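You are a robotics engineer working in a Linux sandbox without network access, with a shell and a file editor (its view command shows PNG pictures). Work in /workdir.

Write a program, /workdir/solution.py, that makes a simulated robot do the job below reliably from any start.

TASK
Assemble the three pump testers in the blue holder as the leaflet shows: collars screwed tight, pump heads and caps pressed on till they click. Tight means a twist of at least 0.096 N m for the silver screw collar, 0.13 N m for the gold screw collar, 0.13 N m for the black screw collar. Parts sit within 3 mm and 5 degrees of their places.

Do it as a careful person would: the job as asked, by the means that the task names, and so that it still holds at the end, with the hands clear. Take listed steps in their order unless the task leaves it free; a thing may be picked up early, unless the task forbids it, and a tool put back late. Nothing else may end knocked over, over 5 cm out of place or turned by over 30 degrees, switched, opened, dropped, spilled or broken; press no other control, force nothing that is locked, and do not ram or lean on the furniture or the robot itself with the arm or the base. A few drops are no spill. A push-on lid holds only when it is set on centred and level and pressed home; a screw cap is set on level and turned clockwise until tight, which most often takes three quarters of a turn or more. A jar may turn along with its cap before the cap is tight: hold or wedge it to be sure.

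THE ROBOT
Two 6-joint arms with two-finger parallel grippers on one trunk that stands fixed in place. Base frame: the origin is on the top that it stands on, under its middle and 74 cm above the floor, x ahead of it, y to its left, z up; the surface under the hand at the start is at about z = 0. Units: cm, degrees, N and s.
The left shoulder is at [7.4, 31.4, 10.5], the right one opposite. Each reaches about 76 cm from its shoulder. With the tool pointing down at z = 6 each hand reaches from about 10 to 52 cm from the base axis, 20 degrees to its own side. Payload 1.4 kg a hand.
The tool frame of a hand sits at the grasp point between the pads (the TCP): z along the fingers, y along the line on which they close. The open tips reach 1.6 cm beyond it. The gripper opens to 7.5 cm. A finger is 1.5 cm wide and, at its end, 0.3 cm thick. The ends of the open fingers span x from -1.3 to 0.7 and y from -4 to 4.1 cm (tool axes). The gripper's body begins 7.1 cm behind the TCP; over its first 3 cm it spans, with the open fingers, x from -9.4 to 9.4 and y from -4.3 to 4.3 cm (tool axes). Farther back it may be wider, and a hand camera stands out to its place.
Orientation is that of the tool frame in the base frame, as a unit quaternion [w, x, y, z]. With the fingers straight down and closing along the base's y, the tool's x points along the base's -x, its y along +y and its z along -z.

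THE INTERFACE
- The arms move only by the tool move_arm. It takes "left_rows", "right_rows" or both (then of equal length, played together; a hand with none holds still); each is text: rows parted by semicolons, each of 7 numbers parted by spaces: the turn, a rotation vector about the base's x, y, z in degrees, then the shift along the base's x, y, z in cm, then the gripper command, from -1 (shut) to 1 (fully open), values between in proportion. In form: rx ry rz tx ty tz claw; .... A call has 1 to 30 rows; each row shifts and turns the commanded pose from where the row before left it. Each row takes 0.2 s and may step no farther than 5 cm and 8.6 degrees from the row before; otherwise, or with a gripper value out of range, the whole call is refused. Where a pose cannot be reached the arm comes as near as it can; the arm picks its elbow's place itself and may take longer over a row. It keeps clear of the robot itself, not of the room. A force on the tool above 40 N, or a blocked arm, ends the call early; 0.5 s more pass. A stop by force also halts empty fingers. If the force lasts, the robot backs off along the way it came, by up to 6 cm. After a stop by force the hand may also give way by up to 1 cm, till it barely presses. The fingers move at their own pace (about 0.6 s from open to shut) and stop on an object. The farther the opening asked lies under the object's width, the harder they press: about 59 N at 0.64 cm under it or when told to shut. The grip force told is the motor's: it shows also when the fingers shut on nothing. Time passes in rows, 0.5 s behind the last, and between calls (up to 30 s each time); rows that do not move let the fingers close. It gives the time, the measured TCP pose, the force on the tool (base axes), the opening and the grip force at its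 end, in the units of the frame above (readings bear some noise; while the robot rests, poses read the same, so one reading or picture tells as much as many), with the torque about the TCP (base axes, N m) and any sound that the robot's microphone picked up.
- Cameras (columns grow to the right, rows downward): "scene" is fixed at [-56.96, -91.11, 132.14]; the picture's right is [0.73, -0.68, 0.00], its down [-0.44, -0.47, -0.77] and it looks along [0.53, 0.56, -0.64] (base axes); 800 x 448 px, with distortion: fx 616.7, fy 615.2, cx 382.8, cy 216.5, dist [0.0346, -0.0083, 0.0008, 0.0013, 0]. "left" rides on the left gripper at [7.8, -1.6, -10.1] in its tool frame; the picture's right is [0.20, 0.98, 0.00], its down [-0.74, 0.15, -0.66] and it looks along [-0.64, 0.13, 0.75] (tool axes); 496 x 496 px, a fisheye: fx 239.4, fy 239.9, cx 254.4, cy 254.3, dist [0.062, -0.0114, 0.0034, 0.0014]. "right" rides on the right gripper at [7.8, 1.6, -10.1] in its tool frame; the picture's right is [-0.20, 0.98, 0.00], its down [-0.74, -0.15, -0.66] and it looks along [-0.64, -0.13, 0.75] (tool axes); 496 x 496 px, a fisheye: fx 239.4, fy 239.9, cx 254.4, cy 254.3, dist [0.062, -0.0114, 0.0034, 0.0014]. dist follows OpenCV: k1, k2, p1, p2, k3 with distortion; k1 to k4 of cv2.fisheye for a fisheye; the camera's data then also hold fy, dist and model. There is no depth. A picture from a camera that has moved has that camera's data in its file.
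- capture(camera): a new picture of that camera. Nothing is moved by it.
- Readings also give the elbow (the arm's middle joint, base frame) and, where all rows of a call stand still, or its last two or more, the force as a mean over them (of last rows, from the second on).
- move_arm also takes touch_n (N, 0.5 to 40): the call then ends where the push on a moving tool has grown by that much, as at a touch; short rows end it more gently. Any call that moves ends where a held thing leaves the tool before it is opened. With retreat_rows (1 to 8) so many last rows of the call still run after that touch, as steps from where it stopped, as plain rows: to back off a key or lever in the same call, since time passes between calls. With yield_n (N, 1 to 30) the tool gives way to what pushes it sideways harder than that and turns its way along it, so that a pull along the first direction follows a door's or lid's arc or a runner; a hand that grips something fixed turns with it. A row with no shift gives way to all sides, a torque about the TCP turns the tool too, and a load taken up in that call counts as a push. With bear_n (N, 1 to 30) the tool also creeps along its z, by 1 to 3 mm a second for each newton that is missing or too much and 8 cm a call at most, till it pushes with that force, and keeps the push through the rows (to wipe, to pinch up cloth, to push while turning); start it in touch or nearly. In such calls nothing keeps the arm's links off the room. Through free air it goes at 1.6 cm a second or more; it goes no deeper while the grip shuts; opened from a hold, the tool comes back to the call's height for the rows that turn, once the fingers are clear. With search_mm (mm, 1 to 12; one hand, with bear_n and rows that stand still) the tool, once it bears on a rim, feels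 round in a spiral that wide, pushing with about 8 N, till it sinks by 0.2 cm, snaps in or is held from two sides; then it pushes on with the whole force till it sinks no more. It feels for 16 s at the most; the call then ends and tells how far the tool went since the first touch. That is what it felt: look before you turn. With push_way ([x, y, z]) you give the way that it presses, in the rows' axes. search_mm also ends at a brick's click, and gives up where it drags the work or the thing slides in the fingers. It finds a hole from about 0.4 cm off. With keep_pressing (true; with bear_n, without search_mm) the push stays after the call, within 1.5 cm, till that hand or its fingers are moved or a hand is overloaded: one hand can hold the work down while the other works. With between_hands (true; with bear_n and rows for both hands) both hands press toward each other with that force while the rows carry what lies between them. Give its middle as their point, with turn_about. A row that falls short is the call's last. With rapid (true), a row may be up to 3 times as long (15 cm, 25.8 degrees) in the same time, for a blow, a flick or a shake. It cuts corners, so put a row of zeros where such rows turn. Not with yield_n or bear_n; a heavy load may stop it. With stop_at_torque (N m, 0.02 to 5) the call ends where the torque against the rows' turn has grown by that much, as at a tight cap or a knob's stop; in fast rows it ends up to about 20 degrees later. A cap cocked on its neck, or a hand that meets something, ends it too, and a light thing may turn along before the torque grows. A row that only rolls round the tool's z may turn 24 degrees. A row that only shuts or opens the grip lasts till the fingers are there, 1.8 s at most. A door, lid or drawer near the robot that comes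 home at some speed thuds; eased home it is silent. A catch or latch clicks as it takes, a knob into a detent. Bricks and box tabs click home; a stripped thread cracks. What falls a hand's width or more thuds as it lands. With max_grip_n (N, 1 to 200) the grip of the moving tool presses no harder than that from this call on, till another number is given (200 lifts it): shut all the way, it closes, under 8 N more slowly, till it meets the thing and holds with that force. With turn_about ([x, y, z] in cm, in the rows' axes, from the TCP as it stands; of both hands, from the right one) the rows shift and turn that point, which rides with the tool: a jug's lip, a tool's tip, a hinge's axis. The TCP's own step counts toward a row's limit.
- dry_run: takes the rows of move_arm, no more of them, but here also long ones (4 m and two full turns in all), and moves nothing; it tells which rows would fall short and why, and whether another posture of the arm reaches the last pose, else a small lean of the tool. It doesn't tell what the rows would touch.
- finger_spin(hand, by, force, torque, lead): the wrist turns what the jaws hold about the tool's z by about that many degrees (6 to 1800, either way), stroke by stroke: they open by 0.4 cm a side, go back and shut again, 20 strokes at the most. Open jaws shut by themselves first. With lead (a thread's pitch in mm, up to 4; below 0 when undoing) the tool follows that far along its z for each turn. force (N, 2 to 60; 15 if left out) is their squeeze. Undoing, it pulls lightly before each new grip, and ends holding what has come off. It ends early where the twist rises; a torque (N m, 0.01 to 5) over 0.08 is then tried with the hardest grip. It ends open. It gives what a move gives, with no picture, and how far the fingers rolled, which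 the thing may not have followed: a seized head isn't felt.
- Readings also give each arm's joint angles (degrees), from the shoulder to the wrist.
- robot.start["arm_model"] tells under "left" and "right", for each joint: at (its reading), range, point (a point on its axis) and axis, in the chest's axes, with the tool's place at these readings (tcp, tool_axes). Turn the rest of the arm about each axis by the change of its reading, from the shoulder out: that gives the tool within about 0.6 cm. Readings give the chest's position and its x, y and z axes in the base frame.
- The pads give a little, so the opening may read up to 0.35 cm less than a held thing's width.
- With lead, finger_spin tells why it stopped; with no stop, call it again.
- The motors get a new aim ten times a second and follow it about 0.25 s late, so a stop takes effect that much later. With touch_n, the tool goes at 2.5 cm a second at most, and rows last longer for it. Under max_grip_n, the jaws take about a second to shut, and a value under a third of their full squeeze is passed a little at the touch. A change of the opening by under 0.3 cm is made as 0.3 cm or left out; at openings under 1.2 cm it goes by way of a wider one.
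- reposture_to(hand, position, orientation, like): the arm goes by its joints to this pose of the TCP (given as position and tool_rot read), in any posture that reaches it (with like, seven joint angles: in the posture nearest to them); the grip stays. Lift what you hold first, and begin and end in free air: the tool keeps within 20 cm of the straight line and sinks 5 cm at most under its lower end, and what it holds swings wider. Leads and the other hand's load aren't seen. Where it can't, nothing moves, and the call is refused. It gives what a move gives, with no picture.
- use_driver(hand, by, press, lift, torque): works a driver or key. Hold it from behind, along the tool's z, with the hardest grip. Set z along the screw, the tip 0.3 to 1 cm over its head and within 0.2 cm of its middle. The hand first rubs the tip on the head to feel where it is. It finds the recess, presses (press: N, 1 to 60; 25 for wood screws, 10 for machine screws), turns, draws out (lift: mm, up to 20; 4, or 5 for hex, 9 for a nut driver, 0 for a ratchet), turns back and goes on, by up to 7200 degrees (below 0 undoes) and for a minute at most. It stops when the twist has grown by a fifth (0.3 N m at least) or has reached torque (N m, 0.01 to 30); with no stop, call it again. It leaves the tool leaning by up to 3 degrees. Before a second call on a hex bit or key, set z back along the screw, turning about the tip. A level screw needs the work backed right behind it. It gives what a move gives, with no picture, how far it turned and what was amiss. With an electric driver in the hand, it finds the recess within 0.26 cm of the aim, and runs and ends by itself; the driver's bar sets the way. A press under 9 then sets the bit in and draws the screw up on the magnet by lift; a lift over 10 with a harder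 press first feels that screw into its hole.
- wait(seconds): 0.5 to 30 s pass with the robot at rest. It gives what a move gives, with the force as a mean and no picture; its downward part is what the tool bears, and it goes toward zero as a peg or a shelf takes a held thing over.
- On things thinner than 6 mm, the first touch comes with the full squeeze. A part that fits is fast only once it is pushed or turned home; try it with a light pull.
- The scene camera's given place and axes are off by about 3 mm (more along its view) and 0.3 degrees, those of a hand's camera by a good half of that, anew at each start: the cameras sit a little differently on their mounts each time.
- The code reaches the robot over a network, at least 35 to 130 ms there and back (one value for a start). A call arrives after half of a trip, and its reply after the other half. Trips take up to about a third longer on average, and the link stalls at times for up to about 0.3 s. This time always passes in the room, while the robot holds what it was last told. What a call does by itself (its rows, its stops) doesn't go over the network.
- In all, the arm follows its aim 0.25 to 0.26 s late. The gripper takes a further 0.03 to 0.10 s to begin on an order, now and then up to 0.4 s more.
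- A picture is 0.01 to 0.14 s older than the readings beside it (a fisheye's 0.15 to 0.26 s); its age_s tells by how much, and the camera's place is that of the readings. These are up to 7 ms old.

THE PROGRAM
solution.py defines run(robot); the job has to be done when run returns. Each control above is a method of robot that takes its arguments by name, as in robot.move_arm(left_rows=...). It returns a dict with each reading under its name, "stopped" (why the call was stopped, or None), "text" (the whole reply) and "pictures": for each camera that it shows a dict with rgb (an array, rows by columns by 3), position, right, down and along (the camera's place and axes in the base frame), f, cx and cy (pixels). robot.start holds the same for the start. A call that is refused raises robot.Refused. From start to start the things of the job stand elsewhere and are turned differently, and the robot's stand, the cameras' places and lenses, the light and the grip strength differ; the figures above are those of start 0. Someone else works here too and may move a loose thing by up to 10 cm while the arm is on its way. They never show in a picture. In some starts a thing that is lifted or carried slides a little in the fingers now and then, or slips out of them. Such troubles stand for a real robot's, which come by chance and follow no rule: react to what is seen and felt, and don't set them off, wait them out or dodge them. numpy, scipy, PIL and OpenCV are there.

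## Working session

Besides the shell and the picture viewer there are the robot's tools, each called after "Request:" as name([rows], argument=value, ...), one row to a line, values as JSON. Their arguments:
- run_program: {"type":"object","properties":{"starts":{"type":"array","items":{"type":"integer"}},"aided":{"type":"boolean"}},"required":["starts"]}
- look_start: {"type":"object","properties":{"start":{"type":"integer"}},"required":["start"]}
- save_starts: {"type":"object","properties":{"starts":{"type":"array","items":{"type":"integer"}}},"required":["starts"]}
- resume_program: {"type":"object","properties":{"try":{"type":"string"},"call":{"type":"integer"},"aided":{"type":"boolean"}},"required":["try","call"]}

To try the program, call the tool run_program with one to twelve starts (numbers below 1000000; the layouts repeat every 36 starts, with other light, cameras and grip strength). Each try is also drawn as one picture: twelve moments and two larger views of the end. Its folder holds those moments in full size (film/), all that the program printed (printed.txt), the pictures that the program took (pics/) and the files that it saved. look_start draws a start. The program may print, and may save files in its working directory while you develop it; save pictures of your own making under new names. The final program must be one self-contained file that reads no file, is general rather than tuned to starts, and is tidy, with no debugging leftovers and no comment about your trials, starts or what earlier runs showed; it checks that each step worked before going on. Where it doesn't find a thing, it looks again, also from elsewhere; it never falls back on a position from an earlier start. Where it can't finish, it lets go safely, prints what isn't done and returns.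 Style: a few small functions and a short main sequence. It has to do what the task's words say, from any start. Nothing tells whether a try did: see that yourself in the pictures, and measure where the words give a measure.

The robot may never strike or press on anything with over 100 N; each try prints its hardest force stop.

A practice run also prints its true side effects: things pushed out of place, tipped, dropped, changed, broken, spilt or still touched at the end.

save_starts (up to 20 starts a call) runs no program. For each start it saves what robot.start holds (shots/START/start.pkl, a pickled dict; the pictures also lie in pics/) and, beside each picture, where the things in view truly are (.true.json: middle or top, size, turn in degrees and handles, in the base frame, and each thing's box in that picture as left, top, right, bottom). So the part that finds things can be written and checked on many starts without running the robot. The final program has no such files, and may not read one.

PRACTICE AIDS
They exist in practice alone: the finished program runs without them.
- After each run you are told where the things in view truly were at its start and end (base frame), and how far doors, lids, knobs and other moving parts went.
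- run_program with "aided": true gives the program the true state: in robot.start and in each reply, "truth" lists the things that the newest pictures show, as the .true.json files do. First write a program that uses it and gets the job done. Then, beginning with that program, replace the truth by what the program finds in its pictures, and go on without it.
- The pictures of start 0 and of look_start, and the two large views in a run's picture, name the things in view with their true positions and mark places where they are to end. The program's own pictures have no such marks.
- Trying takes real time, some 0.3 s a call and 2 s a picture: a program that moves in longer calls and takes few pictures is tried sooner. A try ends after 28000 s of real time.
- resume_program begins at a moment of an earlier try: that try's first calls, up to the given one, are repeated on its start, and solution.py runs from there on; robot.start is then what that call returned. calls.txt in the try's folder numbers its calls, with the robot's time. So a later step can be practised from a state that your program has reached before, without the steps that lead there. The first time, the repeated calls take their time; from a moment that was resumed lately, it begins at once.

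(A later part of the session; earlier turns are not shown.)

```bash
cd /workdir && ls && wc -l src/*.py && cat src/a_base.py
```

```text
__pycache__
a.txt
aid.py
b.txt
build.sh
cal1.py
cell0.pkl
cell19.pkl
cell33.pkl
cell6.pkl
cell8.pkl
cell8r.pkl
cells
core.py
crop.py
db.py
dev.py
dev_solution.py
dv.py
ed.py
edges.pkl
fake.py
geo.py
hold.py
j1.py
j2.py
j3.py
j4.py
j5.py
k1.py
k2.py
k3.py
k4.py
k5.py
k6.py
k7.py
k8.py
k9.py
kin.py
m1.py
m2.py
m3.py
m4.py
mem.txt
mkviews.py
mont.py
n1.py
n2.py
n3.py
n4.py
n5.py
n6.py
o1.txt
o2.txt
ov.py
p1.py
p1_030_start62.pkl
p1_031_start52.pkl
p2.py
p3.py
p3_030_start62.pkl
p3_031_start52.pkl
p4.py
p5.py
p6.py
pics
plotl.py
poses.pkl
poses2.pkl
q1.py
q2.py
q3.py
q4.py
runs
shots
shotsdb.py
solution.py
src
src_old1
src_old2
src_old3
src_old4
src_old5
src_old6
src_old7
start0
t1.py
t2.py
t3.py
t4.py
t5.py
t6.py
t7.py
t8.py
t9.py
tr.py
truth.py
u1.py
u10.py
u11.py
u12.py
u13.py
u2.py
u3.py
u4.py
u5.py
u6.py
u7.py
u8.py
u9.py
v
views.pkl
w1.py
w10.pkl
w10.py
w11.py
w12.py
w13.py
w14.py
w15.py
w2.py
w3.py
w4.py
w5.py
w6.py
w7.py
w8.py
w9.py
xp.py
z1.py
z10.py
z2.py
z3.py
z4.py
z5.pkl
z5.py
z6.py
z7.py
z8.py
z9.py
  322 src/a_base.py
  310 src/b_arm.py
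  331 src/c_cell.py
  176 src/d_parts.py
  218 src/e_sight.py
  145 src/f_plan.py
  339 src/g_skills.py
  124 src/h_main.py
 1965 total
"""Assemble the three pump testers in the blue holder, step by step as the leaflet shows.

Both arms first calibrate themselves by looking at the holder. The loose parts are found with
the hand cameras, looked at again just before each grasp, and checked after each step.
Units: cm, radians, N. Joint angles follow the right arm's sign convention for both arms.
"""
import re
from dataclasses import dataclass, field
from itertools import combinations, islice, product

import cv2
import numpy as np
from scipy.ndimage import maximum_filter
from scipy.optimize import linear_sum_assignment
from scipy.sparse.csgraph import dijkstra
from scipy.spatial.transform import Rotation

DEG = np.pi / 180
UP = np.array([0.0, 0.0, 1.0])
RANDOM = np.random.default_rng(0)


class Trouble(Exception):
    """A step did not work out."""


class Hopeless(Exception):
    """There is no use in trying again."""


# ---------------------------------------------------------------- geometry

def turn(axis, angle):
    """Rotation matrices about the coordinate axis 0, 1 or 2."""
    angle = np.asarray(angle, float)
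    i, j = (axis + 1) % 3, (axis + 2) % 3
    R = np.zeros(angle.shape + (3, 3))
    R[..., axis, axis] = 1
    R[..., i, i] = R[..., j, j] = np.cos(angle)
    R[..., j, i], R[..., i, j] = np.sin(angle), -np.sin(angle)
    return R


def exp(vector):
    return Rotation.from_rotvec(vector).as_matrix()


def log(R):
    return Rotation.from_matrix(R).as_rotvec()


def norm(v):
    return np.linalg.norm(v, axis=-1)


def unit(v):
    return v / np.maximum(norm(v), 1e-12)[..., None]


def vec(*values):
    return np.array(values, float)


def sideways(shift):
    """A shift as a motion (shift, turn)."""
    return np.r_[shift, 0, 0, 0]


def grid(*axes):
    return np.array(list(product(*axes)), float)


def solve(residual, x, sigma, centre=None, robust=None, rounds=4):
    """Gauss-Newton with a Gaussian prior and Cauchy weights; gives x and its information."""
    centre = x if centre is None else centre
    for _ in range(rounds):
        r = residual(x)
        J = np.array([(residual(x + step) - r) * 1e3 for step in np.diag(sigma) * 1e-3]).T
        weight = 1 / (1 + (r / robust) ** 2) if robust else np.ones(len(r))
        H = (J.T * weight) @ J + np.eye(len(x))
        x = x - sigma * np.linalg.solve(H, J.T @ (weight * r) + (x - centre) / sigma)
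    return x, H / np.outer(sigma, sigma)


# ---------------------------------------------------------------- kinematics

SIDE = {"left": 1, "right": -1}
DOWN = np.diag([-1.0, 1.0, -1.0])
LOWEST = vec(-140, -80, 12, -85, 22, -118) * DEG
HIGHEST = vec(140, 110, 168, 88, 158, 118) * DEG
UPPER_ARM, FOREARM, WRIST, TOOL = 26.4, vec(24.5, 0, 6), 7.4, vec(4.4, 0, 16.626)


def links(shoulder, q):
    """Origins and axes of the six links; the last are those of the tool."""
    q1, q2, q3, q4, q5, q6 = np.moveaxis(q, -1, 0)
    R1 = turn(2, q1)
    R2, R3, R4 = (R1 @ turn(1, a) for a in (q2, q2 + q3 - np.pi / 2, q2 + q3 + q4 - np.pi))
    R5 = R4 @ turn(0, np.pi / 2 - q5)
    R6 = R5 @ DOWN @ turn(2, q6)
    steps = [np.broadcast_to(shoulder, R1.shape[:-1]), R1 @ vec(2, 0, 0),
             R2 @ UP * UPPER_ARM, R3 @ FOREARM, -R4 @ UP * WRIST, R6 @ TOOL]
    return np.cumsum(steps, axis=0), [R1, R2, R3, R4, R5, R6]


def forward(shoulder, q):
    P, R = links(shoulder, q)
    return P[5], R[5]


def inverse(shoulder, p, R):
    """Joint angles for tool poses; NaN where the arm is too short."""
    w = p - R @ TOOL - shoulder
    q1 = np.arctan2(w[..., 1], w[..., 0])
    local = turn(2, -q1) @ R
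    pitch = np.arctan2(-local[..., 0, 2], -local[..., 2, 2])
    q5 = np.arccos(np.clip(local[..., 1, 2], -1, 1))
    rest = DOWN @ turn(0, q5 - np.pi / 2) @ turn(1, -pitch) @ local
    out = np.hypot(w[..., 0], w[..., 1]) - 2 + WRIST * np.sin(pitch)
    up = w[..., 2] + WRIST * np.cos(pitch)
    a, b = UPPER_ARM, norm(FOREARM)
    with np.errstate(invalid="ignore"):
        bend = np.arccos((out ** 2 + up ** 2 - a * a - b * b) / (2 * a * b))
    q2 = np.arctan2(out, up) - np.arctan2(b * np.sin(bend), a + b * np.cos(bend))
    q3 = bend + np.arctan2(FOREARM[2], FOREARM[0])
    q6 = np.arctan2(rest[..., 1, 0], rest[..., 0, 0])
    return np.stack([q1, q2, q3, pitch + np.pi - q2 - q3, q5, q6], -1)


def jacobian(q, point=np.zeros(3)):
    """How a point of the tool shifts, and how the tool turns, with each joint."""
    P, R = links(np.zeros(3), q)
    axes = np.array([R[0][..., 2], *[R[1][..., 1]] * 3, -R[3][..., 0], R[5][..., 2]])
    shifts = np.cross(axes, P[5] + R[5] @ point - P[[0, 1, 2, 3, 4, 4]])
    return np.moveaxis(np.concatenate([shifts, axes], -1), 0, -1)


def gravity(q):
    """Rough torques of the arm's weight on its four middle joints (N m)."""
    P, R = links(np.zeros(3), q)
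    masses = [(1.5, (P[1] + P[2]) / 2), (1.0, (P[2] + P[3]) / 2), (0.8, P[4] + R[3] @ vec(3, 0, 1)),
              (0.55, P[4] + R[5] @ vec(0.5, 0, 7))]
    axes = [R[0][..., 1]] * 3 + [-R[3][..., 0]]
    moments = [sum(0.098 * m * (at - P[j + 1]) for m, at in masses[j:]) for j in range(4)]
    return np.stack([(np.cross(UP, moment) * axis).sum(-1) for moment, axis in zip(moments, axes)], -1)


def attitude(yaw, tilt):
    """Tool axes with the fingers closing level, tilted from straight down toward `yaw`."""
    return turn(2, yaw) @ turn(1, -np.asarray(tilt)) @ DOWN


# ---------------------------------------------------------------- collision model

FINGER = np.array([(x, y, z, r) for z, y, r, xs in (
    (1.35, 0.15, 0.27, (-0.35, 0.4)), (0.5, 0.25, 0.45, (-0.9, 0.3)), (-0.6, 0.3, 0.5, (-1.7, -0.7, 0.3)),
    (-2, 0.6, 0.8, (-2.5, -1.3, 0)), (-3.7, 0.9, 1.15, (-3.6, -1.9, -0.2)),
    (-5.7, 1.2, 1.6, (-5.4, -3, -0.5)), (-6.9, 1.2, 1.4, (-8,))) for x in xs])
PALM = np.array([(x, y, -8.4, 2.2) for x in (-7.4, -4.4, -1.2) for y in (-2.6, 0, 2.6)]
                + [(-4.4, 0, z, 3.2) for z in (-12, -15.5)])
BOOM = np.array([(1.5, -0.7, -12.6, 1.2), (5, -1.2, -12.5, 1.2), (8.4, -1.6, -10.8, 1.7), (10.3, -1.6, -12.3, 2.1)])
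LIMBS = {1: [(0, 0, z, 4.6) for z in (9, 15, 21, 26.4)], 2: [(x, 0, 6, 4.2) for x in (4, 10, 16, 21)],
         3: [(0, 0, 0, 4.5), (3.5, 0, -2.5, 3.5), (4.5, 0, -7.4, 3.5), (7.3, 0, -7.4, 3.6)]}


def hand_balls(side, opening):
    finger = FINGER + vec(0, opening / 2, 0, 0)
    return np.vstack([BOOM * vec(1, side, 1, 1), finger, finger * vec(1, -1, 1, 1), PALM])


def arm_balls(shoulder, q, hand):
    """Centres (n, balls, 3) and radii of the balls that cover the limbs and then the hand."""
    P, R = links(shoulder, q)
    sets = [(k, np.array(balls)) for k, balls in LIMBS.items()] + [(5, hand)]
    centres = [P[k][:, None] + balls[:, :3] @ R[k].transpose(0, 2, 1) for k, balls in sets]
    return np.concatenate(centres, 1), np.concatenate([balls[:, 3] for _, balls in sets])


@dataclass
class Solid:
    """A box whose upright edges are rounded by `radius`; with no width it is a cylinder."""
    centre: np.ndarray
    half: np.ndarray
    radius: float = 0.0
    R: np.ndarray = field(default_factory=lambda: np.eye(3))

    def distance(self, points):
        d = np.abs((points - self.centre) @ self.R) - self.half
        flat = np.hypot(np.maximum(d[..., 0], 0), np.maximum(d[..., 1], 0)) - self.radius
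        return np.hypot(np.maximum(flat, 0), np.maximum(d[..., 2], 0))

    def moved(self, p, R):
        return Solid(p + R @ self.centre, self.half, self.radius, R @ self.R)


def box(low, high):
    return Solid(np.add(low, high) / 2, np.subtract(high, low) / 2)


def post(x, y, radius, top, foot=0.0):
    return Solid(vec(x, y, (foot + top) / 2), vec(0, 0, (top - foot) / 2), radius)


def clearance(shoulder, q, hand, solids):
    """How far the arm stays from the solids, the table and itself, at each posture."""
    centres, radii = arm_balls(shoulder, q, hand)
    limbs = sum(map(len, LIMBS.values()))
    free = ((centres[..., 2] - radii) * np.where(radii < 0.5, 5, 1.4)).min(1)
    column = post(*shoulder[:2], 5, 14)
    free = np.minimum(free, (column.distance(centres[:, limbs:]) - radii[limbs:]).min(1))
    between = norm(centres[:, limbs + 2:, None][:, ::2] - centres[:, None, :8])
    free = np.minimum(free, 1 + 2 * (between - radii[limbs + 2::2, None] - radii[:8]).min((1, 2)))
    low, high = centres.min((0, 1)) - 8, centres.max((0, 1)) + 8
    for solid in solids:
        if norm(solid.centre - np.clip(solid.centre, low, high)) < norm(solid.half) + solid.radius:
            free = np.minimum(free, (solid.distance(centres) - radii).min(1))
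    return free


# What the controller keeps a hand out of: an arm's foot, its shoulder and its upper arm, each in its own frame.
KEEP_OUT = (Solid(vec(-0.3, 0, -10.5), vec(0.7, 8.4, 5.4), 3.1), Solid(vec(1, 0, -0.3), vec(1.8, 0.6, 3), 3.6),
            Solid(vec(-2.3, 0, 11.6), vec(0, 2.7, 17), 4.3))
PARKED = vec(55, -42, 120, 55, 90, 0) * DEG


def parked(side):
    return PARKED * vec(side, 1, 1, 1, 1, 1)


def allowed_room(side, motors, hand):
    """How far a hand stays from where the controller stops it, at its own arm or at the other, parked one."""
    p, R = forward(np.zeros(3), motors)
    centres, room = p[:, None] + hand[:, :3] @ R.transpose(0, 2, 1), []
    for points, posture in (centres, motors), (centres + vec(0, 60 * side, 0), parked(-side)[None]):
        P, R = links(np.zeros(3), posture)
        local = points, points @ R[0], (points - P[1][:, None]) @ R[1]
        room += [(solid.distance(x) - hand[:, 3]).min(1) for solid, x in zip(KEEP_OUT, local)]
    return np.min(room, 0)


ROBOT_SOLIDS = [post(0, 0, 5.3, 11), Solid(vec(-7.5, 0, 33), vec(0, 0, 25), 4, turn(1, -0.32)),
                box((2.4, 20, 0), (9.6, 40, 0.5)), box((2.4, -40, 0), (9.6, -20, 0.5))]


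# ---------------------------------------------------------------- cameras

class View:
    """A hand camera's picture with its fisheye lens and the pose (R, t) from which it was taken."""

    def __init__(self, picture):
        self.rgb = np.asarray(picture["rgb"], np.float32)
        self.R = np.array([picture[key] for key in ("right", "down", "along")]).T
        self.t = np.array(picture["position"], float)
        self.focal, self.middle = vec(picture["f"], picture["fy"]), vec(picture["cx"], picture["cy"])
        self.bend, self.field, self.wood = [*picture["dist"][3::-1], 1], None, None

    def lens(self, X):
        """Pixels of points in the camera's own frame."""
        r = np.hypot(X[..., 0], X[..., 1]) + 1e-9
        angle = np.arctan2(r, X[..., 2])
        return X[..., :2] * (angle * np.polyval(self.bend, angle * angle) / r)[..., None] * self.focal + self.middle

    def project(self, points):
        return self.lens((points - self.t) @ self.R)

    def rays(self, pixels):
        """Directions of pixels in the camera's own frame."""
        flat = (pixels - self.middle) / self.focal
        angle = bent = norm(flat)
        for _ in range(10):
            angle = bent / np.polyval(self.bend, angle * angle)
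        return np.concatenate([unit(flat) * np.sin(angle)[..., None], np.cos(angle)[..., None]], -1)


def sample(image, pixels):
    """Values of an image at pixels of any shape; zero outside."""
    flat = pixels.reshape(-1, 2).astype(np.float32)
    padded = np.resize(flat, (len(flat) // 1024 + 1, 1024, 2))
    values = cv2.remap(image, padded, None, cv2.INTER_LINEAR)
    return values.reshape(-1, *image.shape[2:])[:len(flat)].reshape(*pixels.shape[:-1], *image.shape[2:])


def blueness(rgb):
    return (rgb[..., 2] - rgb[..., 0]) / (rgb[..., 2] + rgb[..., 0] + 12)


def outline(corners, counts, inward=1):
    """Edge marks round a flat polygon: rows of (point, direction along, direction to the inside)."""
    corners = np.array(corners, float)
    normal = unit(np.cross(corners[1] - corners[0], corners[2] - corners[1]))
    marks = []
    for a, b, n in zip(corners, np.roll(corners, -1, 0), counts):
        along = unit(b - a)
        marks += [(a + (b - a) * (i + 1) / (n + 1), along, inward * np.cross(normal, along)) for i in range(n)]
    return np.array(marks)


def rectangle(x0, x1, y0, y1, z):
    return [(x0, y0, z), (x1, y0, z), (x1, y1, z), (x0, y1, z)]


def edge_normals(view, marks):
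    """Pixels of edge marks (in the camera's frame) and the image normals that point inside."""
    at = view.lens(marks[:, 0])
    along, inside = (view.lens(marks[:, 0] + 0.01 * marks[:, i]) - at for i in (1, 2))
    normal = unit(along[:, ::-1] * vec(-1, 1))
    return at, normal * np.where((normal * inside).sum(1) < 0, -1, 1)[:, None]


def profiles(image, at, normal, reach):
    """Image values along the normals, in quarter pixels from -reach - 2 to reach + 2."""
    steps = np.arange(-reach - 2, reach + 2.01, 0.25)
    line = at[:, None] + steps[:, None] * normal[:, None]
    return np.mean([sample(image, line + k * (normal[:, ::-1] * vec(-1, 1))[:, None]) for k in (-0.8, 0, 0.8)], 0)


def steepest(strength, reach):
    """Place (pixels along the normal) and height of the peak of each row of edge strengths."""
    k = np.clip(strength.argmax(1), 1, strength.shape[1] - 2)
    a, b, c = (strength[np.arange(len(k)), k + i] for i in (-1, 0, 1))
    offset = (k + np.clip(0.5 * (a - c) / (a - 2 * b + c - 1e-6), -1, 1)) / 4 - reach
    return offset, np.where(np.abs(offset) < reach - 0.3, b, 0)
```

```bash
cd /workdir && cat src/b_arm.py
```

```text
# ---------------------------------------------------------------- one arm

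# A calibration holds the joints' zero and scale errors, their sag per N m, the turn and the
# shift of the camera on its mount, and the shift of the shoulder.
CALIBRATION_MEAN = np.r_[np.zeros(12), vec(0.05, 0.2, 0.2, 0.6) * DEG, np.zeros(9)]
CALIBRATION_SIGMA = np.r_[[2.5 * DEG] * 6, 0.002, 0.008, [0.004] * 3, 0.002, vec(0.05, 0.15, 0.3, 0.4) * DEG,
                          [0.2 * DEG] * 3, [0.16] * 3, 0.8, 0.4, 0.5]
FULL_OPENING = 7.5
GRIP = vec(0, 0, 0.9)  # the point between the fingertips that holds a part
STIFFNESS = vec(80, 80, 80, 10, 10, 10)  # N m per radian
LEVERS = vec(36, 34, 30, 20, 20, 13)  # about how many cm the hand moves per radian
SIGNS = grid([1], *[(1, -1)] * 5)
PRESSES = range(6, 43, 3)
FADE = (2.4, 2.05, 1.7, 1.4, 1.15, 0.9, 0.7, 0)  # how a tremor dies away, in units of the friction


def friction(q):
    """How far friction can keep each joint from its aim."""
    return (vec(0.28, 0.3, 0.3, 0.65, 0.54, 0.43) + 0.065 * np.r_[0, np.abs(gravity(q)[:2]), 0, 0, 0]) * DEG


class Arm:
    """Moves one arm through true tool poses, which its calibration links to the motors' angles."""

    def __init__(self, robot, name):
        self.robot, self.name, self.side = robot, name, SIDE[name]
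        self.nominal, self.calibration = vec(6, 30 * self.side, 10.5), CALIBRATION_MEAN.copy()
        self.opening, self.part, self.held, self.held_width = FULL_OPENING, None, None, 0.0
        self.bias, self.doubt, self.clicked, self.adrift = np.zeros(6), 1.0, False, False
        self.read(robot.start)
        self.aim = self.motors.copy()
        p, R = forward(self.nominal, self.motors)
        lens = View(robot.start["pictures"][name])
        self.mount = R.T @ (lens.t - p), R.T @ lens.R

    def read(self, reply):
        """Takes a reply's readings; the tool's pose refines the coarsely rounded joint angles."""
        self.reply, self.width = reply, reply[self.name + "_width"]
        self.clicked |= bool(re.search("snap|click", str(reply.get("heard"))))
        self.force = np.array(reply[self.name + "_contact_force"])
        self.moment = np.array(reply[self.name + "_moment"])
        q = np.delete(reply[self.name + "_joint angles"], 2) * DEG
        if self.side > 0:
            q = q * vec(-1, 1, 1, 1, -1, -1) + vec(0, 0, 0, 0, np.pi, 0)
        J = jacobian(q)[:3]
        miss = reply[self.name + "_position"] - forward(self.nominal, q)[0]
        self.motors = q + J.T @ np.linalg.solve(J @ J.T + 400 * np.eye(3), miss)

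    @property
    def shoulder(self):
        return self.nominal + self.calibration[22:]

    @staticmethod
    def error(q, calibration):
        sag = gravity(q) * calibration[12:16]
        return calibration[:6] + (q - (LOWEST + HIGHEST) / 2) * calibration[6:12] + sag @ np.eye(6)[1:5]

    @property
    def is_parked(self):
        return np.abs(self.joints() - parked(self.side)).max() < 8 * DEG

    def joints(self):
        return self.motors + self.error(self.motors, self.calibration)

    def pose(self):
        return forward(self.shoulder, self.joints())

    def to_motors(self, q):
        return q - self.error(q - self.error(q, self.calibration), self.calibration)

    def camera_mount(self, calibration=None):
        calibration = self.calibration if calibration is None else calibration
        return self.mount[0] + calibration[19:22], self.mount[1] @ exp(calibration[16:19])

    def camera(self, motors, calibration):
        p, R = forward(self.nominal + calibration[22:], motors + self.error(motors, calibration))
        t, M = self.camera_mount(calibration)
        return R @ M, p + R @ t

    def look(self):
        self.read(self.robot.wait(seconds=0.5))
        view = View(self.robot.capture(camera=self.name)["pictures"][self.name])
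        view.arm, view.motors, view.width, view.edges = self, self.motors, self.width, []
        view.R, view.t = self.camera(self.motors, self.calibration)
        return view

    def hold(self, part):
        """Notes how a part sits in the fingers now; `held` is a copy of it in the tool's frame."""
        p, R = self.pose()
        self.part, self.held, self.held_width = part, part.placed(-p @ R, R.T), self.width

    def bringing(self, goal, height=0.0):
        """The tool's pose that brings the held part to a height above a goal."""
        R = goal.R @ self.held.R.T
        return goal.p - R @ self.held.p + height * UP, R

    @property
    def tip(self):
        return self.held.p if self.part else GRIP

    def hand(self):
        return np.vstack([hand_balls(self.side, max(self.opening, self.width))] + ([self.held.balls()] if self.part else []))

    def clearance(self, q, hand, solids):
        return np.minimum(clearance(self.shoulder, q, hand, solids), 1.3 * allowed_room(self.side, self.to_motors(q), hand) - 0.1)

    def room(self, p, R, hand, solids):
        """Clearance at tool poses; negative where they are out of reach."""
        q = inverse(self.shoulder, p, R)
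        slack = self.slack(q)
        free = np.full(len(q), -1.0)
        if (slack > 0).any():
            free[slack > 0] = self.clearance(q[slack > 0], hand, solids)
        return free

    def slack(self, q):
        """How far postures stay from the joints' ends and from the stretched elbow (radians)."""
        motors = self.to_motors(q)
        slack = np.minimum(motors - LOWEST, HIGHEST - motors).min(-1)
        return np.nan_to_num(np.minimum(slack, motors[..., 2] - 32 * DEG), nan=-1) - 1.5 * DEG

    def strength(self, q, hand):
        """How hard postures can press down before their aims lie where the controller does not follow them."""
        motors, bearing, able, strength = self.to_motors(q), self.bearing(q, 1), True, np.zeros(len(q))
        for force in PRESSES:
            aims = motors + self.bias + force * bearing
            able &= norm(forward(self.nominal, aims)[0] - forward(self.nominal, motors)[0]) < 10.8
            able &= (np.minimum(aims - LOWEST, HIGHEST - aims).min(-1) > -2 * DEG) & (allowed_room(self.side, aims, hand) > -0.3)
            strength[able] = force
        return strength

    def send(self, aims, **options):
        """Plays motor aims as rows; tells whether the arm was stopped."""
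        stopped = any(self.call(aims[i:i + 30], options) for i in range(0, len(aims), 30))
        if part := self.part:
            part.go(self.held.placed(*self.pose()))
            if self.width < self.held_width - 0.4:
                self.part = None
                raise part.lost("slipped out of the fingers", fell=True)
        return stopped

    def call(self, aims, options):
        """Makes one call of rows, and keeps track of where it leaves the motors' aim."""
        path = np.vstack([self.aim, aims])
        p, R = forward(self.nominal, path)
        steps = np.c_[log(R[1:] @ R[:-1].transpose(0, 2, 1)) / DEG, np.diff(p, axis=0)]
        claw = np.clip(2 * self.opening / FULL_OPENING - 1, -1, 1)
        rows = ";".join(" ".join(f"{v:.4f}" for v in (*step, claw)) for step in steps)
        try:
            self.read(self.robot.move_arm(**{self.name + "_rows": rows}, **options))
        except self.robot.Refused as refusal:
            raise Trouble(f"a move was refused: {refusal}") from refusal
        self.aim = self.motors + self.bias if self.reply["stopped"] else path[-1]
        if short := re.search(r"out of reach.*row (\d+):.*by ([\d.]+) cm and ([\d.]+) deg", self.reply["text"]):
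            k, shift, angle = int(short[1]), float(short[2]), float(short[3])
            lack = (shift + 0.2 * angle) / (norm(steps[k - 1, 3:]) + 0.2 * norm(steps[k - 1, :3]) + 1e-9)
            self.aim = path[k] + min(lack, 1) * (path[k - 1] - path[k])
        self.adrift |= (stopped := bool(short or self.reply["stopped"]))
        return stopped

    def play(self, aims, pace=3.5, rest=1):
        """Runs through motor aims in rows no longer than `pace` cm, then rests."""
        path = np.vstack([self.aim, aims])
        p, R = forward(self.shoulder, path)
        turns = norm(log(R[1:] @ R[:-1].transpose(0, 2, 1))) / DEG
        effort = np.maximum(norm(np.diff(p, axis=0)) / pace, turns / min(7.5, 3 * pace))
        along = np.r_[0, np.cumsum(effort + 1e-9)]
        marks = np.linspace(0, along[-1], int(np.ceil(along[-1])) + 1)[1:]
        rows = np.array([np.interp(marks, along, joint) for joint in path.T]).T
        return self.send(np.vstack([rows] + [path[-1]] * rest))

    def swing(self, q):
        """Goes to motor angles by a straight line in the joints."""
        return self.play(np.linspace(self.aim, q, 40)[1:])

    def bearing(self, q, force):
        """How far the aims have to lie off for the tip to press down."""
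        return -force / 100 * jacobian(q, self.tip)[..., 2, :] / STIFFNESS

    def aims_to(self, p, R, pace, force):
        """Motor aims along a straight line to a true pose, where the tip presses down with a force."""
        q = self.to_motors(inverse(self.shoulder, p, R))
        if np.isfinite(q).all():
            (p0, p1), (R0, R1) = forward(self.nominal, np.array([self.aim, q + self.bias + self.bearing(q, force)]))
            rows = int(max(norm(p1 - p0) / pace, norm(log(R1 @ R0.T)) / (2 * DEG))) + 1
            s = np.linspace(0, 1, rows + 1)[1:, None]
            q = inverse(self.nominal, p0 + s * (p1 - p0), exp(s * log(R1 @ R0.T)) @ R0)
        if np.isnan(q).any():
            raise Trouble("a straight move leaves the arm's reach")
        return np.clip(q, LOWEST, HIGHEST)

    def tremble(self, aims, fade):
        """Plays aims with a tremor on them, which frees the joints from their friction."""
        J, tremors = jacobian(aims[-1], self.tip), SIGNS * friction(aims[-1])
        tremor = tremors[np.argmin(norm(tremors @ J.T * vec(1, 1, 1, 6, 6, 6)))]
        tremor *= min(1, 1.3 * DEG / norm(J[3:] @ tremor))
        swing = np.r_[[2.0] * len(aims), fade]
        swing[1::2] *= -1
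        aims = np.vstack([aims] + [aims[-1]] * len(fade))
        return self.send(np.clip(aims + swing[:, None] * tremor, LOWEST, HIGHEST))

    def line(self, p, R, pace=0.9, force=0.0, fade=FADE):
        return self.tremble(self.aims_to(p, R, pace, force), fade)

    def push(self, p, R, force):
        return self.send(self.aims_to(p, R, 0.9, force))

    def orbit(self, axis, p, R, start, end, force=0.0):
        """Takes the tool, from a pose turned by `start`, round an upright axis through a point."""
        T = turn(2, np.linspace(start, end, int(abs(end - start) / (3 * DEG)) + 3))
        q = self.to_motors(inverse(self.shoulder, axis + T @ (p - axis), T @ R))
        lead = np.tanh(np.gradient(q, axis=0) / abs(end - start) * len(q) * 60) * friction(q[-1])
        aims = q + self.bias + lead + self.bearing(q, force)
        return self.play(np.clip(aims, LOWEST, HIGHEST), 2.5, 0)

    def regain(self):
        """A stop leaves the motors' aim unknown; where the joints come to rest in free air shows it."""
        if self.adrift:
            self.tremble(self.aim[None], FADE)
            self.aim, self.adrift = self.motors + self.bias, False

    def lift(self, height):
        """Goes straight up, as far as the arm reaches."""
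        p, R = self.pose()
        places = p + np.linspace(0, height, 9)[:, None] * UP
        places = places[self.slack(inverse(self.shoulder, places, R)) > -DEG]
        if len(places):
            self.line(places[-1], R, fade=[0])
        self.regain()

    def miss(self, p, R):
        """The shift of the tip and the turn that are lacking to a pose of the tool."""
        p0, R0 = self.pose()
        return np.r_[p + R @ self.tip - p0 - R0 @ self.tip, log(R @ R0.T)]

    def settle(self, p, R, within=0.07, tries=4):
        """In free air, brings the tip onto its place, and learns by how much the joints rest off their aims."""
        for _ in range(tries):
            if self.line(p, R):
                break
            miss = self.miss(p, R)
            lack = np.clip(np.linalg.solve(jacobian(self.joints(), self.tip), miss), -DEG, DEG)
            self.bias = np.clip(self.bias + self.doubt * lack, -2.5 * DEG, 2.5 * DEG)
            self.doubt = 0.5
            if norm(miss * vec(1, 1, 0.4, 4, 4, 4)) < within:
                break

    def grip(self, opening, force=None):
        """Sets the opening; shutting is done with a limit on the force."""
        self.opening, self.part = opening, None if opening else self.part
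        self.send([self.aim] * (4 if force else 2), **({"max_grip_n": force} if force else {}))

    def waypoints(self, ends):
        """Postures above two postures and, at random, above the way between them."""
        share = np.r_[[0, 1] * 3, RANDOM.uniform(0, 1, 400)][:, None]
        p, R = forward(self.shoulder, ends[0] + share * (ends[1] - ends[0]))
        p[:6, 2] += (3, 3, 6, 6, 10, 10)
        p[6:] += np.c_[RANDOM.normal(0, 7, (400, 2)), RANDOM.uniform(0, 1, 400) * np.maximum(32 - p[6:, 2], 3)]
        R[6:] = turn(2, RANDOM.normal(0, 0.4, 400)) @ R[6:]
        q = inverse(self.shoulder, p, R)
        q = q[np.isfinite(q).all(1)]
        return np.clip(q, LOWEST + 8 * DEG, HIGHEST - 8 * DEG)

    def route(self, goal, solids, margin):
        """True postures along a free way to a posture, from a lazily checked road map; or None."""
        ends, hand = np.array([self.joints(), goal]), self.hand()
        at_ends = self.clearance(ends, hand, solids)

        def free(q):
            need = [np.maximum(room - 0.3 + 0.25 * norm((q - end) * LEVERS), min(room - 0.05, 0)) for end, room in zip(ends, at_ends)]
            return (upright(q) > lowest) & (self.clearance(q, hand, solids) >= np.minimum(np.minimum(*need), margin))

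        def upright(q):
            full = self.part and self.part.kind == "bottle"
            return forward(self.shoulder, q)[1][:, 2] @ self.held.R[:, 2] if full else np.ones(len(q))

        lowest = upright(ends).min() - 0.1
        nodes = self.waypoints(ends)
        nodes = np.vstack([ends, nodes[free(nodes)][:80]])
        length, legs = norm((nodes[:, None] - nodes) * LEVERS), {}
        for _ in range(300):
            before = dijkstra(length + 4 * (length > 0), indices=1, return_predecessors=True)[1]
            if before[0] < 0:
                return None
            way = [0]
            while way[-1] != 1:
                way.append(before[way[-1]])
            for i, j in zip(way, way[1:]):
                if (i, j) not in legs:
                    steps = np.linspace(nodes[i], nodes[j], int(length[i, j] / 1.2) + 3)[1:]
                    if not free(steps[:-1]).all():
                        length[i, j] = length[j, i] = 0
                        break
                    legs[i, j] = steps
            else:
                return np.vstack([legs[leg] for leg in zip(way, way[1:])])
        return None

    def travel(self, p, R, solids):
        self.regain()
        for margin in (2.2, 1.3, 0.7):
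            path = self.route(inverse(self.shoulder, p, R), solids, margin)
            if path is not None:
                self.doubt = 1.0
                if self.play(np.clip(self.to_motors(path) + self.bias, LOWEST, HIGHEST), 3.5 if margin > 2 else 2):
                    raise Trouble(f"the {self.name} arm was stopped on its way: {self.reply['stopped']}")
                return
        raise Trouble(f"no free way for the {self.name} arm")
```

```bash
cd /workdir && cat src/c_cell.py
```

```text
# ---------------------------------------------------------------- the work station

@dataclass(frozen=True)
class Tester:
    """Sizes of the parts of one tester, and where its pocket and its pump are."""
    bottle: str
    colour: str
    pump: str
    pocket_y: float
    rack_y: float
    width: float
    height: float
    pump_length: float
    neck: float
    collar: float
    head: float
    twist: float


TESTERS = (Tester("serum", "silver", "short", 8.5, 25, 3.0, 8.2, 9.9, 1.8, 2.45, 1.5, 0.096),
           Tester("foundation", "gold", "medium", 0.0, 37, 3.5, 9.2, 10.9, 2.1, 2.75, 1.65, 0.13),
           Tester("cleanser", "black", "long", -8.5, 31, 4.2, 10.6, 12.3, 2.4, 3.05, 1.8, 0.13))

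# The holder's frame lies on the table under its middle pocket; the pump rack is bolted beside it.
HOLDER_TOP, POCKET_FLOOR, RACK_X, RACK_TOP = 3.2, 0.6, 6.4, 10.7
HOLDER_FACE = (-4.83, 3.61, -13.02, 13.02)
HOLDER_MARKS = np.vstack([outline(rectangle(*HOLDER_FACE, HOLDER_TOP), (14, 40, 14, 40))] + [
    outline(rectangle(-s, s, t.pocket_y - s, t.pocket_y + s, HOLDER_TOP), [7] * 4, -1)
    for t in TESTERS for s in [t.width / 2 + 0.04]])
HOLDER_CORNERS = grid(HOLDER_FACE[:2], HOLDER_FACE[2:], (POCKET_FLOOR, HOLDER_TOP))
LEAN = turn(1, 30 * DEG)
LEAFLET = [Solid(vec(7.6, 0, 13.2), vec(0.3, 21, 15.3), 0, LEAN), box((0, -21, 0), (19.3, 21, 0.4)),
           box((9, -13, 0), (17, 13, 14))]
STATION = [box((-4.87, -13, 0), (3.66, 13, HOLDER_TOP)), box((-4.87, -15.3, 0), (3.66, 15.3, 0.3)),
           box((-3.6, -14.9, 0), (2.4, 14.9, 0.8)), box((4.3, 21.4, 9.5), (8.5, 40.6, RACK_TOP)),
           box((4.4, 21.9, 0), (8.4, 22.8, 10)), box((4.4, 39.2, 0), (8.4, 40.1, 10)),
           box((4.1, 19.7, 0), (8.6, 42.3, 0.3)), box((5.6, 20, 0), (7.2, 42, 0.8)),
           Solid(vec(21.1, 23, 13.2), vec(0.3, 21, 15.3), 0, LEAN.T), box((9.3, 2, 0), (28.6, 44, 0.25))]
STATION += [Solid(vec(16.2, y, 10), vec(1.8, 0.3, 10.6), 0, turn(1, 0.26)) for y in (10.4, 35.6)]
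IRONING_BOARD = [box((-10, 60.5, 0), (28, 120, 14.5)), box((-4, 76, 0), (30, 88, 29))]
TABLE_PATCHES = (21, 0, 99), (2, 0, 15), (2, 70, 25), (2, -70, 25)  # near edge, middle and half width


class Cell:
    """What the robot knows: its arms, the holder's pose, the leaflet and the parts."""

    def __init__(self, robot):
        self.robot = robot
        self.arms = [Arm(robot, name) for name in SIDE]
        self.holder, self.leaflet, self.parts, self.views = None, None, [], []
        self.tried = []  # rows (part's name, arm, tool's place, tool's axes) of the holds used so far
        self.unknown_height = 11  # how high things whose place is not known may stand on the table

    def frame(self, holder=None):
        x, y, yaw = self.holder if holder is None else holder
        return vec(x, y, 0), turn(2, yaw)

    def furniture(self, arm=None):
        """What stands fixed, but for the arm's own column; a leaflet not found yet counts wherever it may be."""
        solids = ROBOT_SOLIDS + [solid.moved(*self.frame()) for solid in STATION + IRONING_BOARD]
        solids += [post(*other.shoulder[:2], 5, 0.5 if other is arm else 14) for other in self.arms]
        leaflets = [self.leaflet] if self.leaflet is not None else [vec(34.5, self.holder[1] - y, 0) for y in (20, 29)]
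        return solids + [solid.moved(*self.frame(leaflet)) for leaflet in leaflets for solid in LEAFLET]

    def solids(self, arm, without=()):
        """All that an arm has to keep clear of; the other arm counts as parked."""
        other = self.arms[arm is self.arms[0]]
        centres, radii = arm_balls(other.shoulder, parked(other.side)[None], vec(-1, 0, -6, 11)[None])
        balls = [post(*c[:2], r, c[2] + r, c[2] - r) for c, r in zip(centres[0, ::2], radii[::2])]
        unknown = [box((x, y - w, 0), (70, y + w, self.unknown_height)) for x, y, w in TABLE_PATCHES if self.unknown_height]
        return self.furniture(arm) + unknown + self.part_solids([arm.part, *without]) + balls

    def part_solids(self, without=()):
        return [solid for part in self.parts if part.p is not None and part not in without for solid in part.solids()]

    def go(self, arm, p, R):
        """Parks the other arm and takes this one to a pose."""
        self.park(self.arms[arm is self.arms[0]])
        arm.travel(p, R, self.solids(arm))

    def park(self, arm):
        if not arm.is_parked:
            arm.travel(*forward(arm.shoulder, parked(arm.side)), self.solids(arm))


def top_view(view, image, xs, ys, z):
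    """An image as seen from above on the level plane z; rows go with x and columns with y."""
    return sample(image, view.project(np.stack(np.broadcast_arrays(xs[:, None], ys, z), -1)))


def find_holder(cell):
    """Leans the arms back, which lifts them off the table, and looks round for the holder's blue top."""
    xs, ys = np.arange(10, 50, 0.25), np.arange(-55, 55, 0.25)
    blue = np.zeros((len(xs), len(ys)), np.float32)
    for arm in cell.arms:
        arm.swing(arm.aim - vec(0, 28, 0, 0, 0, 0) * DEG)
    for bearing in (-40, -10, 20):
        for arm in cell.arms:
            arm.swing(vec(bearing * arm.side, -42, 120, 55, 90, 0) * DEG)
            view = arm.look()
            blue = np.maximum(blue, top_view(view, np.float32(blueness(view.rgb) > 0.08), xs, ys, 2.6))
        cover = cv2.blur(blue, (104, 36))
        i, j = np.unravel_index(cv2.GaussianBlur(cover, (0, 0), 3).argmax(), cover.shape)
        if cover[i, j] > 0.6:
            cell.holder = vec(xs[i] + 0.6, ys[j], 0)
            break
    for arm in cell.arms:
        arm.swing(parked(arm.side))
    if cell.holder is None:
        raise Hopeless("the blue holder is not to be seen")


def in_camera(marks, R, t):
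    return (marks - np.array([t, np.zeros(3), np.zeros(3)])) @ R


def nudged(view, x):
    return view.R @ exp(x[:3]), view.t + x[3:]


def fit_blue_patch(cell, view, sigma):
    """Nudges a view's pose till the holder's outline covers the blue patch in the picture."""
    p, R = cell.frame()
    _, labels, stats, middles = cv2.connectedComponentsWithStats(np.uint8(cv2.blur(blueness(view.rgb), (3, 3)) > 0.1))
    if len(stats) < 2:
        return np.zeros(6)
    best = 1 + np.argmax(stats[1:, 4] / (1 + (norm(middles[1:] - view.project(p + 3 * UP)) / 50) ** 2))
    border = max(cv2.findContours(np.uint8(labels == best), cv2.RETR_EXTERNAL, cv2.CHAIN_APPROX_NONE)[0], key=len)
    rays = view.rays(border[::4, 0])

    def outside(x):
        Rc, t = nudged(view, x)
        corners = unit((HOLDER_CORNERS @ R.T + p - t) @ Rc)
        hull = corners[cv2.convexHull(np.float32(corners[:, :2] / corners[:, 2:]), returnPoints=False)[:, 0]]
        sides = unit(np.cross(hull, np.roll(hull, 1, 0)))
        return 120 * (rays @ (sides.T * np.sign(sides @ corners.mean(0)))).min(1)

    x = np.zeros(6)
    for robust in (20, 5, 1):
        x = solve(outside, x, sigma, np.zeros(6), robust, 5)[0]
    return x


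def fit_holder(cell, view, sigma, x=np.zeros(6), reaches=(4, 2.5, 2.5)):
    """Nudges a view's pose onto the edges of the holder's top; gives the nudge and the edge points that fit."""
    p, R = cell.frame()
    marks = HOLDER_MARKS @ R.T + np.array([p, np.zeros(3), np.zeros(3)])
    marks = marks[visible(view, marks[:, 0], cell.part_solids())]
    if len(marks) < 30:
        return x, []
    for reach in reaches:
        at, normal = edge_normals(view, in_camera(marks, *nudged(view, x)))
        colours = profiles(view.rgb, at, normal, reach)
        top = np.median(colours[:, -8:], 1)
        change = norm(colours - top[:, None])
        offset, strength = steepest((change[:, :-6] - change[:, 6:])[:, 5:-5], reach)
        good = (strength > 4) & (blueness(top) > 0.08)
        edges = np.c_[(marks[:, 0] - p) @ R, at + offset[:, None] * normal, normal][good]
        x = solve(lambda x: edge_misses(view, *nudged(view, x), edges, (p, R)) / 0.4,
                  x, sigma, np.zeros(6), reach / 2.5, 3)[0]
    return x, edges[np.abs(edge_misses(view, *nudged(view, x), edges, (p, R))) < 0.6]


def edge_misses(view, Rc, t, edges, frame):
    """Pixels by which points of a thing miss their edges; rows of `edges` are (point, pixel, normal)."""
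    seen = view.lens((edges[:, :3] @ frame[1].T + frame[0] - t) @ Rc)
    return ((seen - edges[:, 3:5]) * edges[:, 5:]).sum(1)


def behind(solids, eye, points):
    """Which points are hidden from an eye by solids."""
    line = points[None] if eye is None else eye + np.linspace(0.1, 0.97, 40)[:, None, None] * (points - eye)
    hidden = np.zeros(len(points), bool)
    for solid in solids:
        hidden |= (solid.distance(line) < 0.15).any(0)
    return hidden


def past_hand(arm, width, X):
    """Which points (in the frame of the arm's camera) are in the picture and not behind the hand."""
    t, M = arm.camera_mount()
    balls = hand_balls(arm.side, width)[len(BOOM):]
    centres = (balls[:, :3] - t) @ M
    apart = np.arccos(np.clip(unit(X) @ unit(centres).T, -1, 1)) - np.arcsin(balls[:, 3] / norm(centres))
    framed = (unit(X)[..., 2] > 0.45) & (np.abs(unit(X)[..., :2]).max(-1) < 0.815)
    return framed & ((apart > 0.015) | (norm(X)[..., None] < norm(centres) - balls[:, 3])).all(-1)


def visible(view, points, hiding):
    return past_hand(view.arm, view.width, (points - view.t) @ view.R) & ~behind(hiding, view.t, points)


def matching_rays(views):
    """Rows (i, j, ray in view i, ray in view j) for the features that pairs of views share."""
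    features, rows = [], [np.zeros((0, 8))]
    for view in views:
        grey = cv2.cvtColor(np.uint8(view.rgb), cv2.COLOR_RGB2GRAY)
        points, looks = cv2.SIFT_create(600, contrastThreshold=0.02).detectAndCompute(grey, None)
        rays = view.rays(np.array([point.pt for point in points]) - 0.25)
        clear = past_hand(view.arm, view.width, 60 * rays)
        features.append((rays[clear], unit(looks[clear])))
    for i, j in combinations(range(len(views)), 2):
        unlike = 1 - features[i][1] @ features[j][1].T
        best, second = np.partition(unlike, 1, 1)[:, :2].T
        a, b = features[i][0], features[j][0][unlike.argmin(1)]
        u, v = a @ views[i].R.T, b @ views[j].R.T
        good = (best < 0.56 * second) & (np.abs(skew(u, v, views[i].t - views[j].t)) < 1.5 * DEG) & ((u * v).sum(1) > 0.7)
        if good.sum() >= 4:
            rows.append(np.c_[np.tile([i, j], (len(a), 1)), a, b][good][:40])
    return np.vstack(rows)


def skew(u, v, baseline):
    """The angle by which rays from two eyes miss each other."""
    a, b = np.cross(unit(baseline), u), np.cross(unit(baseline), v)
    return (a * v).sum(1) / np.sqrt((a * a + b * b).sum(1) + 1e-9)


def calibrate(cell, matches=np.zeros((0, 8))):
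    """Fits both arms' calibrations and the holder's pose to its edges and to matching features."""
    motors = np.array([view.motors for view in cell.views])
    i, j = matches[:, :2].T.astype(int)

    def cameras(x):
        Rc, t = np.zeros((len(motors), 3, 3)), np.zeros((len(motors), 3))
        for arm, calibration in zip(cell.arms, x[3:].reshape(2, -1)):
            own = np.array([view.arm is arm for view in cell.views])
            Rc[own], t[own] = arm.camera(motors[own], calibration)
        return Rc, t

    def misses(x):
        Rc, t = cameras(x)
        u, v = (np.einsum("nij,nj->ni", Rc[k], ray) for k, ray in ((i, matches[:, 2:5]), (j, matches[:, 5:])))
        return np.concatenate([skew(u, v, t[i] - t[j]) / (0.3 * DEG)] + [
            edge_misses(view, Rc[k], t[k], view.edges[::3], cell.frame(x[:3])) / 1.2
            for k, view in enumerate(cell.views) if len(view.edges)])

    x = np.r_[cell.holder, cell.arms[0].calibration, cell.arms[1].calibration]
    sigma = np.r_[2, 2, 0.3 * DEG, CALIBRATION_SIGMA, CALIBRATION_SIGMA]
    for robust in (30, 4, 1):
        x = solve(misses, x, sigma, np.r_[x[:2], 0, CALIBRATION_MEAN, CALIBRATION_MEAN], robust, 2)[0]
    cell.holder = x[:3]
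    for arm, calibration in zip(cell.arms, x[3:].reshape(2, -1)):
        arm.calibration = calibration
    for view, Rc, t in zip(cell.views, *cameras(x)):
        view.R, view.t = Rc, t


def sight_holder(cell, view):
    """Finds the holder's edges in a picture taken from a pose that may be well off."""
    sigma = np.repeat([3 * DEG, 1.2], 3)
    fits = [fit_holder(cell, view, sigma, x, (8, 5, 3, 2.5, 2.5))[1] for x in (np.zeros(6), fit_blue_patch(cell, view, sigma))]
    edges = max(fits, key=len)
    view.edges = edges if len(edges) >= 120 else []
    return len(view.edges) > 0


def viewpoints(cell, arm, margin, useful):
    """Free tool poses at random for which `useful` holds, with the poses of the camera there."""
    r, bearing, z, yaw, tilt = RANDOM.uniform((14, -1.75, 13, -1.7, -0.1), (60, 1.75, 36, 1.7, 1.2), (40000, 5)).T
    p = np.c_[r * np.cos(bearing), r * np.sin(bearing), z] + arm.shoulder * vec(1, 1, 0)
    R = attitude(bearing + yaw, tilt)
    t, M = arm.camera_mount()
    poses = p, R, R @ M, p + R @ t
    kept = np.flatnonzero(arm.slack(inverse(arm.shoulder, p, R)) > 3 * DEG)
    kept = kept[useful(poses[2][kept], poses[3][kept])][:1200]
    kept = kept[arm.room(p[kept], R[kept], arm.hand(), cell.solids(arm)) > margin]
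    return [values[kept] for values in poses]


def calibrate_arm(cell, arm, wanted=6):
    """Looks at the holder from postures as unlike each other as can be."""
    centre, axes = cell.frame()
    corners = HOLDER_CORNERS[1::2] @ axes.T + centre

    def shows_holder(Rc, t):
        rays = unit((corners - t[:, None]) @ Rc)
        return ((rays[..., 2] > 0.58) & (rays[..., 1] < -0.13)).all(1) & (t[:, 2] > 0.5 * norm(t - centre))

    p, R, _, t = viewpoints(cell, arm, 3.4, shows_holder)
    distance = norm(t - centre)
    q = inverse(arm.shoulder, p, R) * vec(1, 1, 1, 1, 1, 0.6)
    novelty, seen = np.full(len(q), 1.5), 0
    for _ in range(2 * wanted if len(q) else 0):
        i = np.argmax(novelty - 0.03 * distance)
        novelty = np.minimum(novelty, norm(q - q[i]))
        cell.go(arm, p[i], R[i])
        cell.views.append(arm.look())
        if sight_holder(cell, cell.views[-1]):
            seen += 1
            calibrate(cell)
        if seen == wanted:
            break
    if seen < 3:
        raise Trouble(f"the {arm.name} camera cannot make out the holder")


def table_points(cell, arm):
    """Points all over the arm's half of the table."""
    points = grid(np.arange(2, 52, 3.0), cell.holder[1] + np.arange(-57, 56, 3.0), [1.0])
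    return points[points[:, 1] * arm.side > -4]


def sight(arm, Rc, t, points):
    """How well points show (0 to 1) from poses of an arm's camera, if only its hand is in the way."""
    X = (points - t[:, None]) @ Rc
    rays = unit(X)
    clear = (rays[..., 1] < -0.12) & (rays[..., 2] > 0.52) & (np.abs(rays[..., :2]).max(-1) < 0.8)
    return clear * np.clip((t[:, None, 2] / norm(X) - 0.35) * 3, 0, 1) * np.clip((62 - norm(X)) / 25, 0, 1)


def survey(cell, arm, points, views):
    """Adds to the views till they show the points well from two sides, as far as the arm can."""
    fixed = cell.furniture() + cell.part_solids()
    points = points[~behind(fixed, None, points)]
    p, R, Rc, t = viewpoints(cell, arm, 2.6, lambda Rc, t: sight(arm, Rc, t, points[::9]).sum(1) > 0.5)
    quality = sight(arm, Rc, t, points)
    for _ in range(8 if len(p) else 0):
        need = np.full(len(points), 2.2)
        for view in views:
            need -= sight(view.arm, view.R[None], view.t[None], points)[0] * ~behind(fixed, view.t, points)
        apart = np.min([norm(t - view.t) for view in views], 0, initial=10) / 10
        gain = np.minimum(quality, np.maximum(need, 0)) @ np.maximum(need, 0) * apart
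        i = np.argmax(gain)
        if gain[i] < 0.015 * len(points):
            break
        quality[i] = 0
        cell.go(arm, p[i], R[i])
        views.append(arm.look())
```

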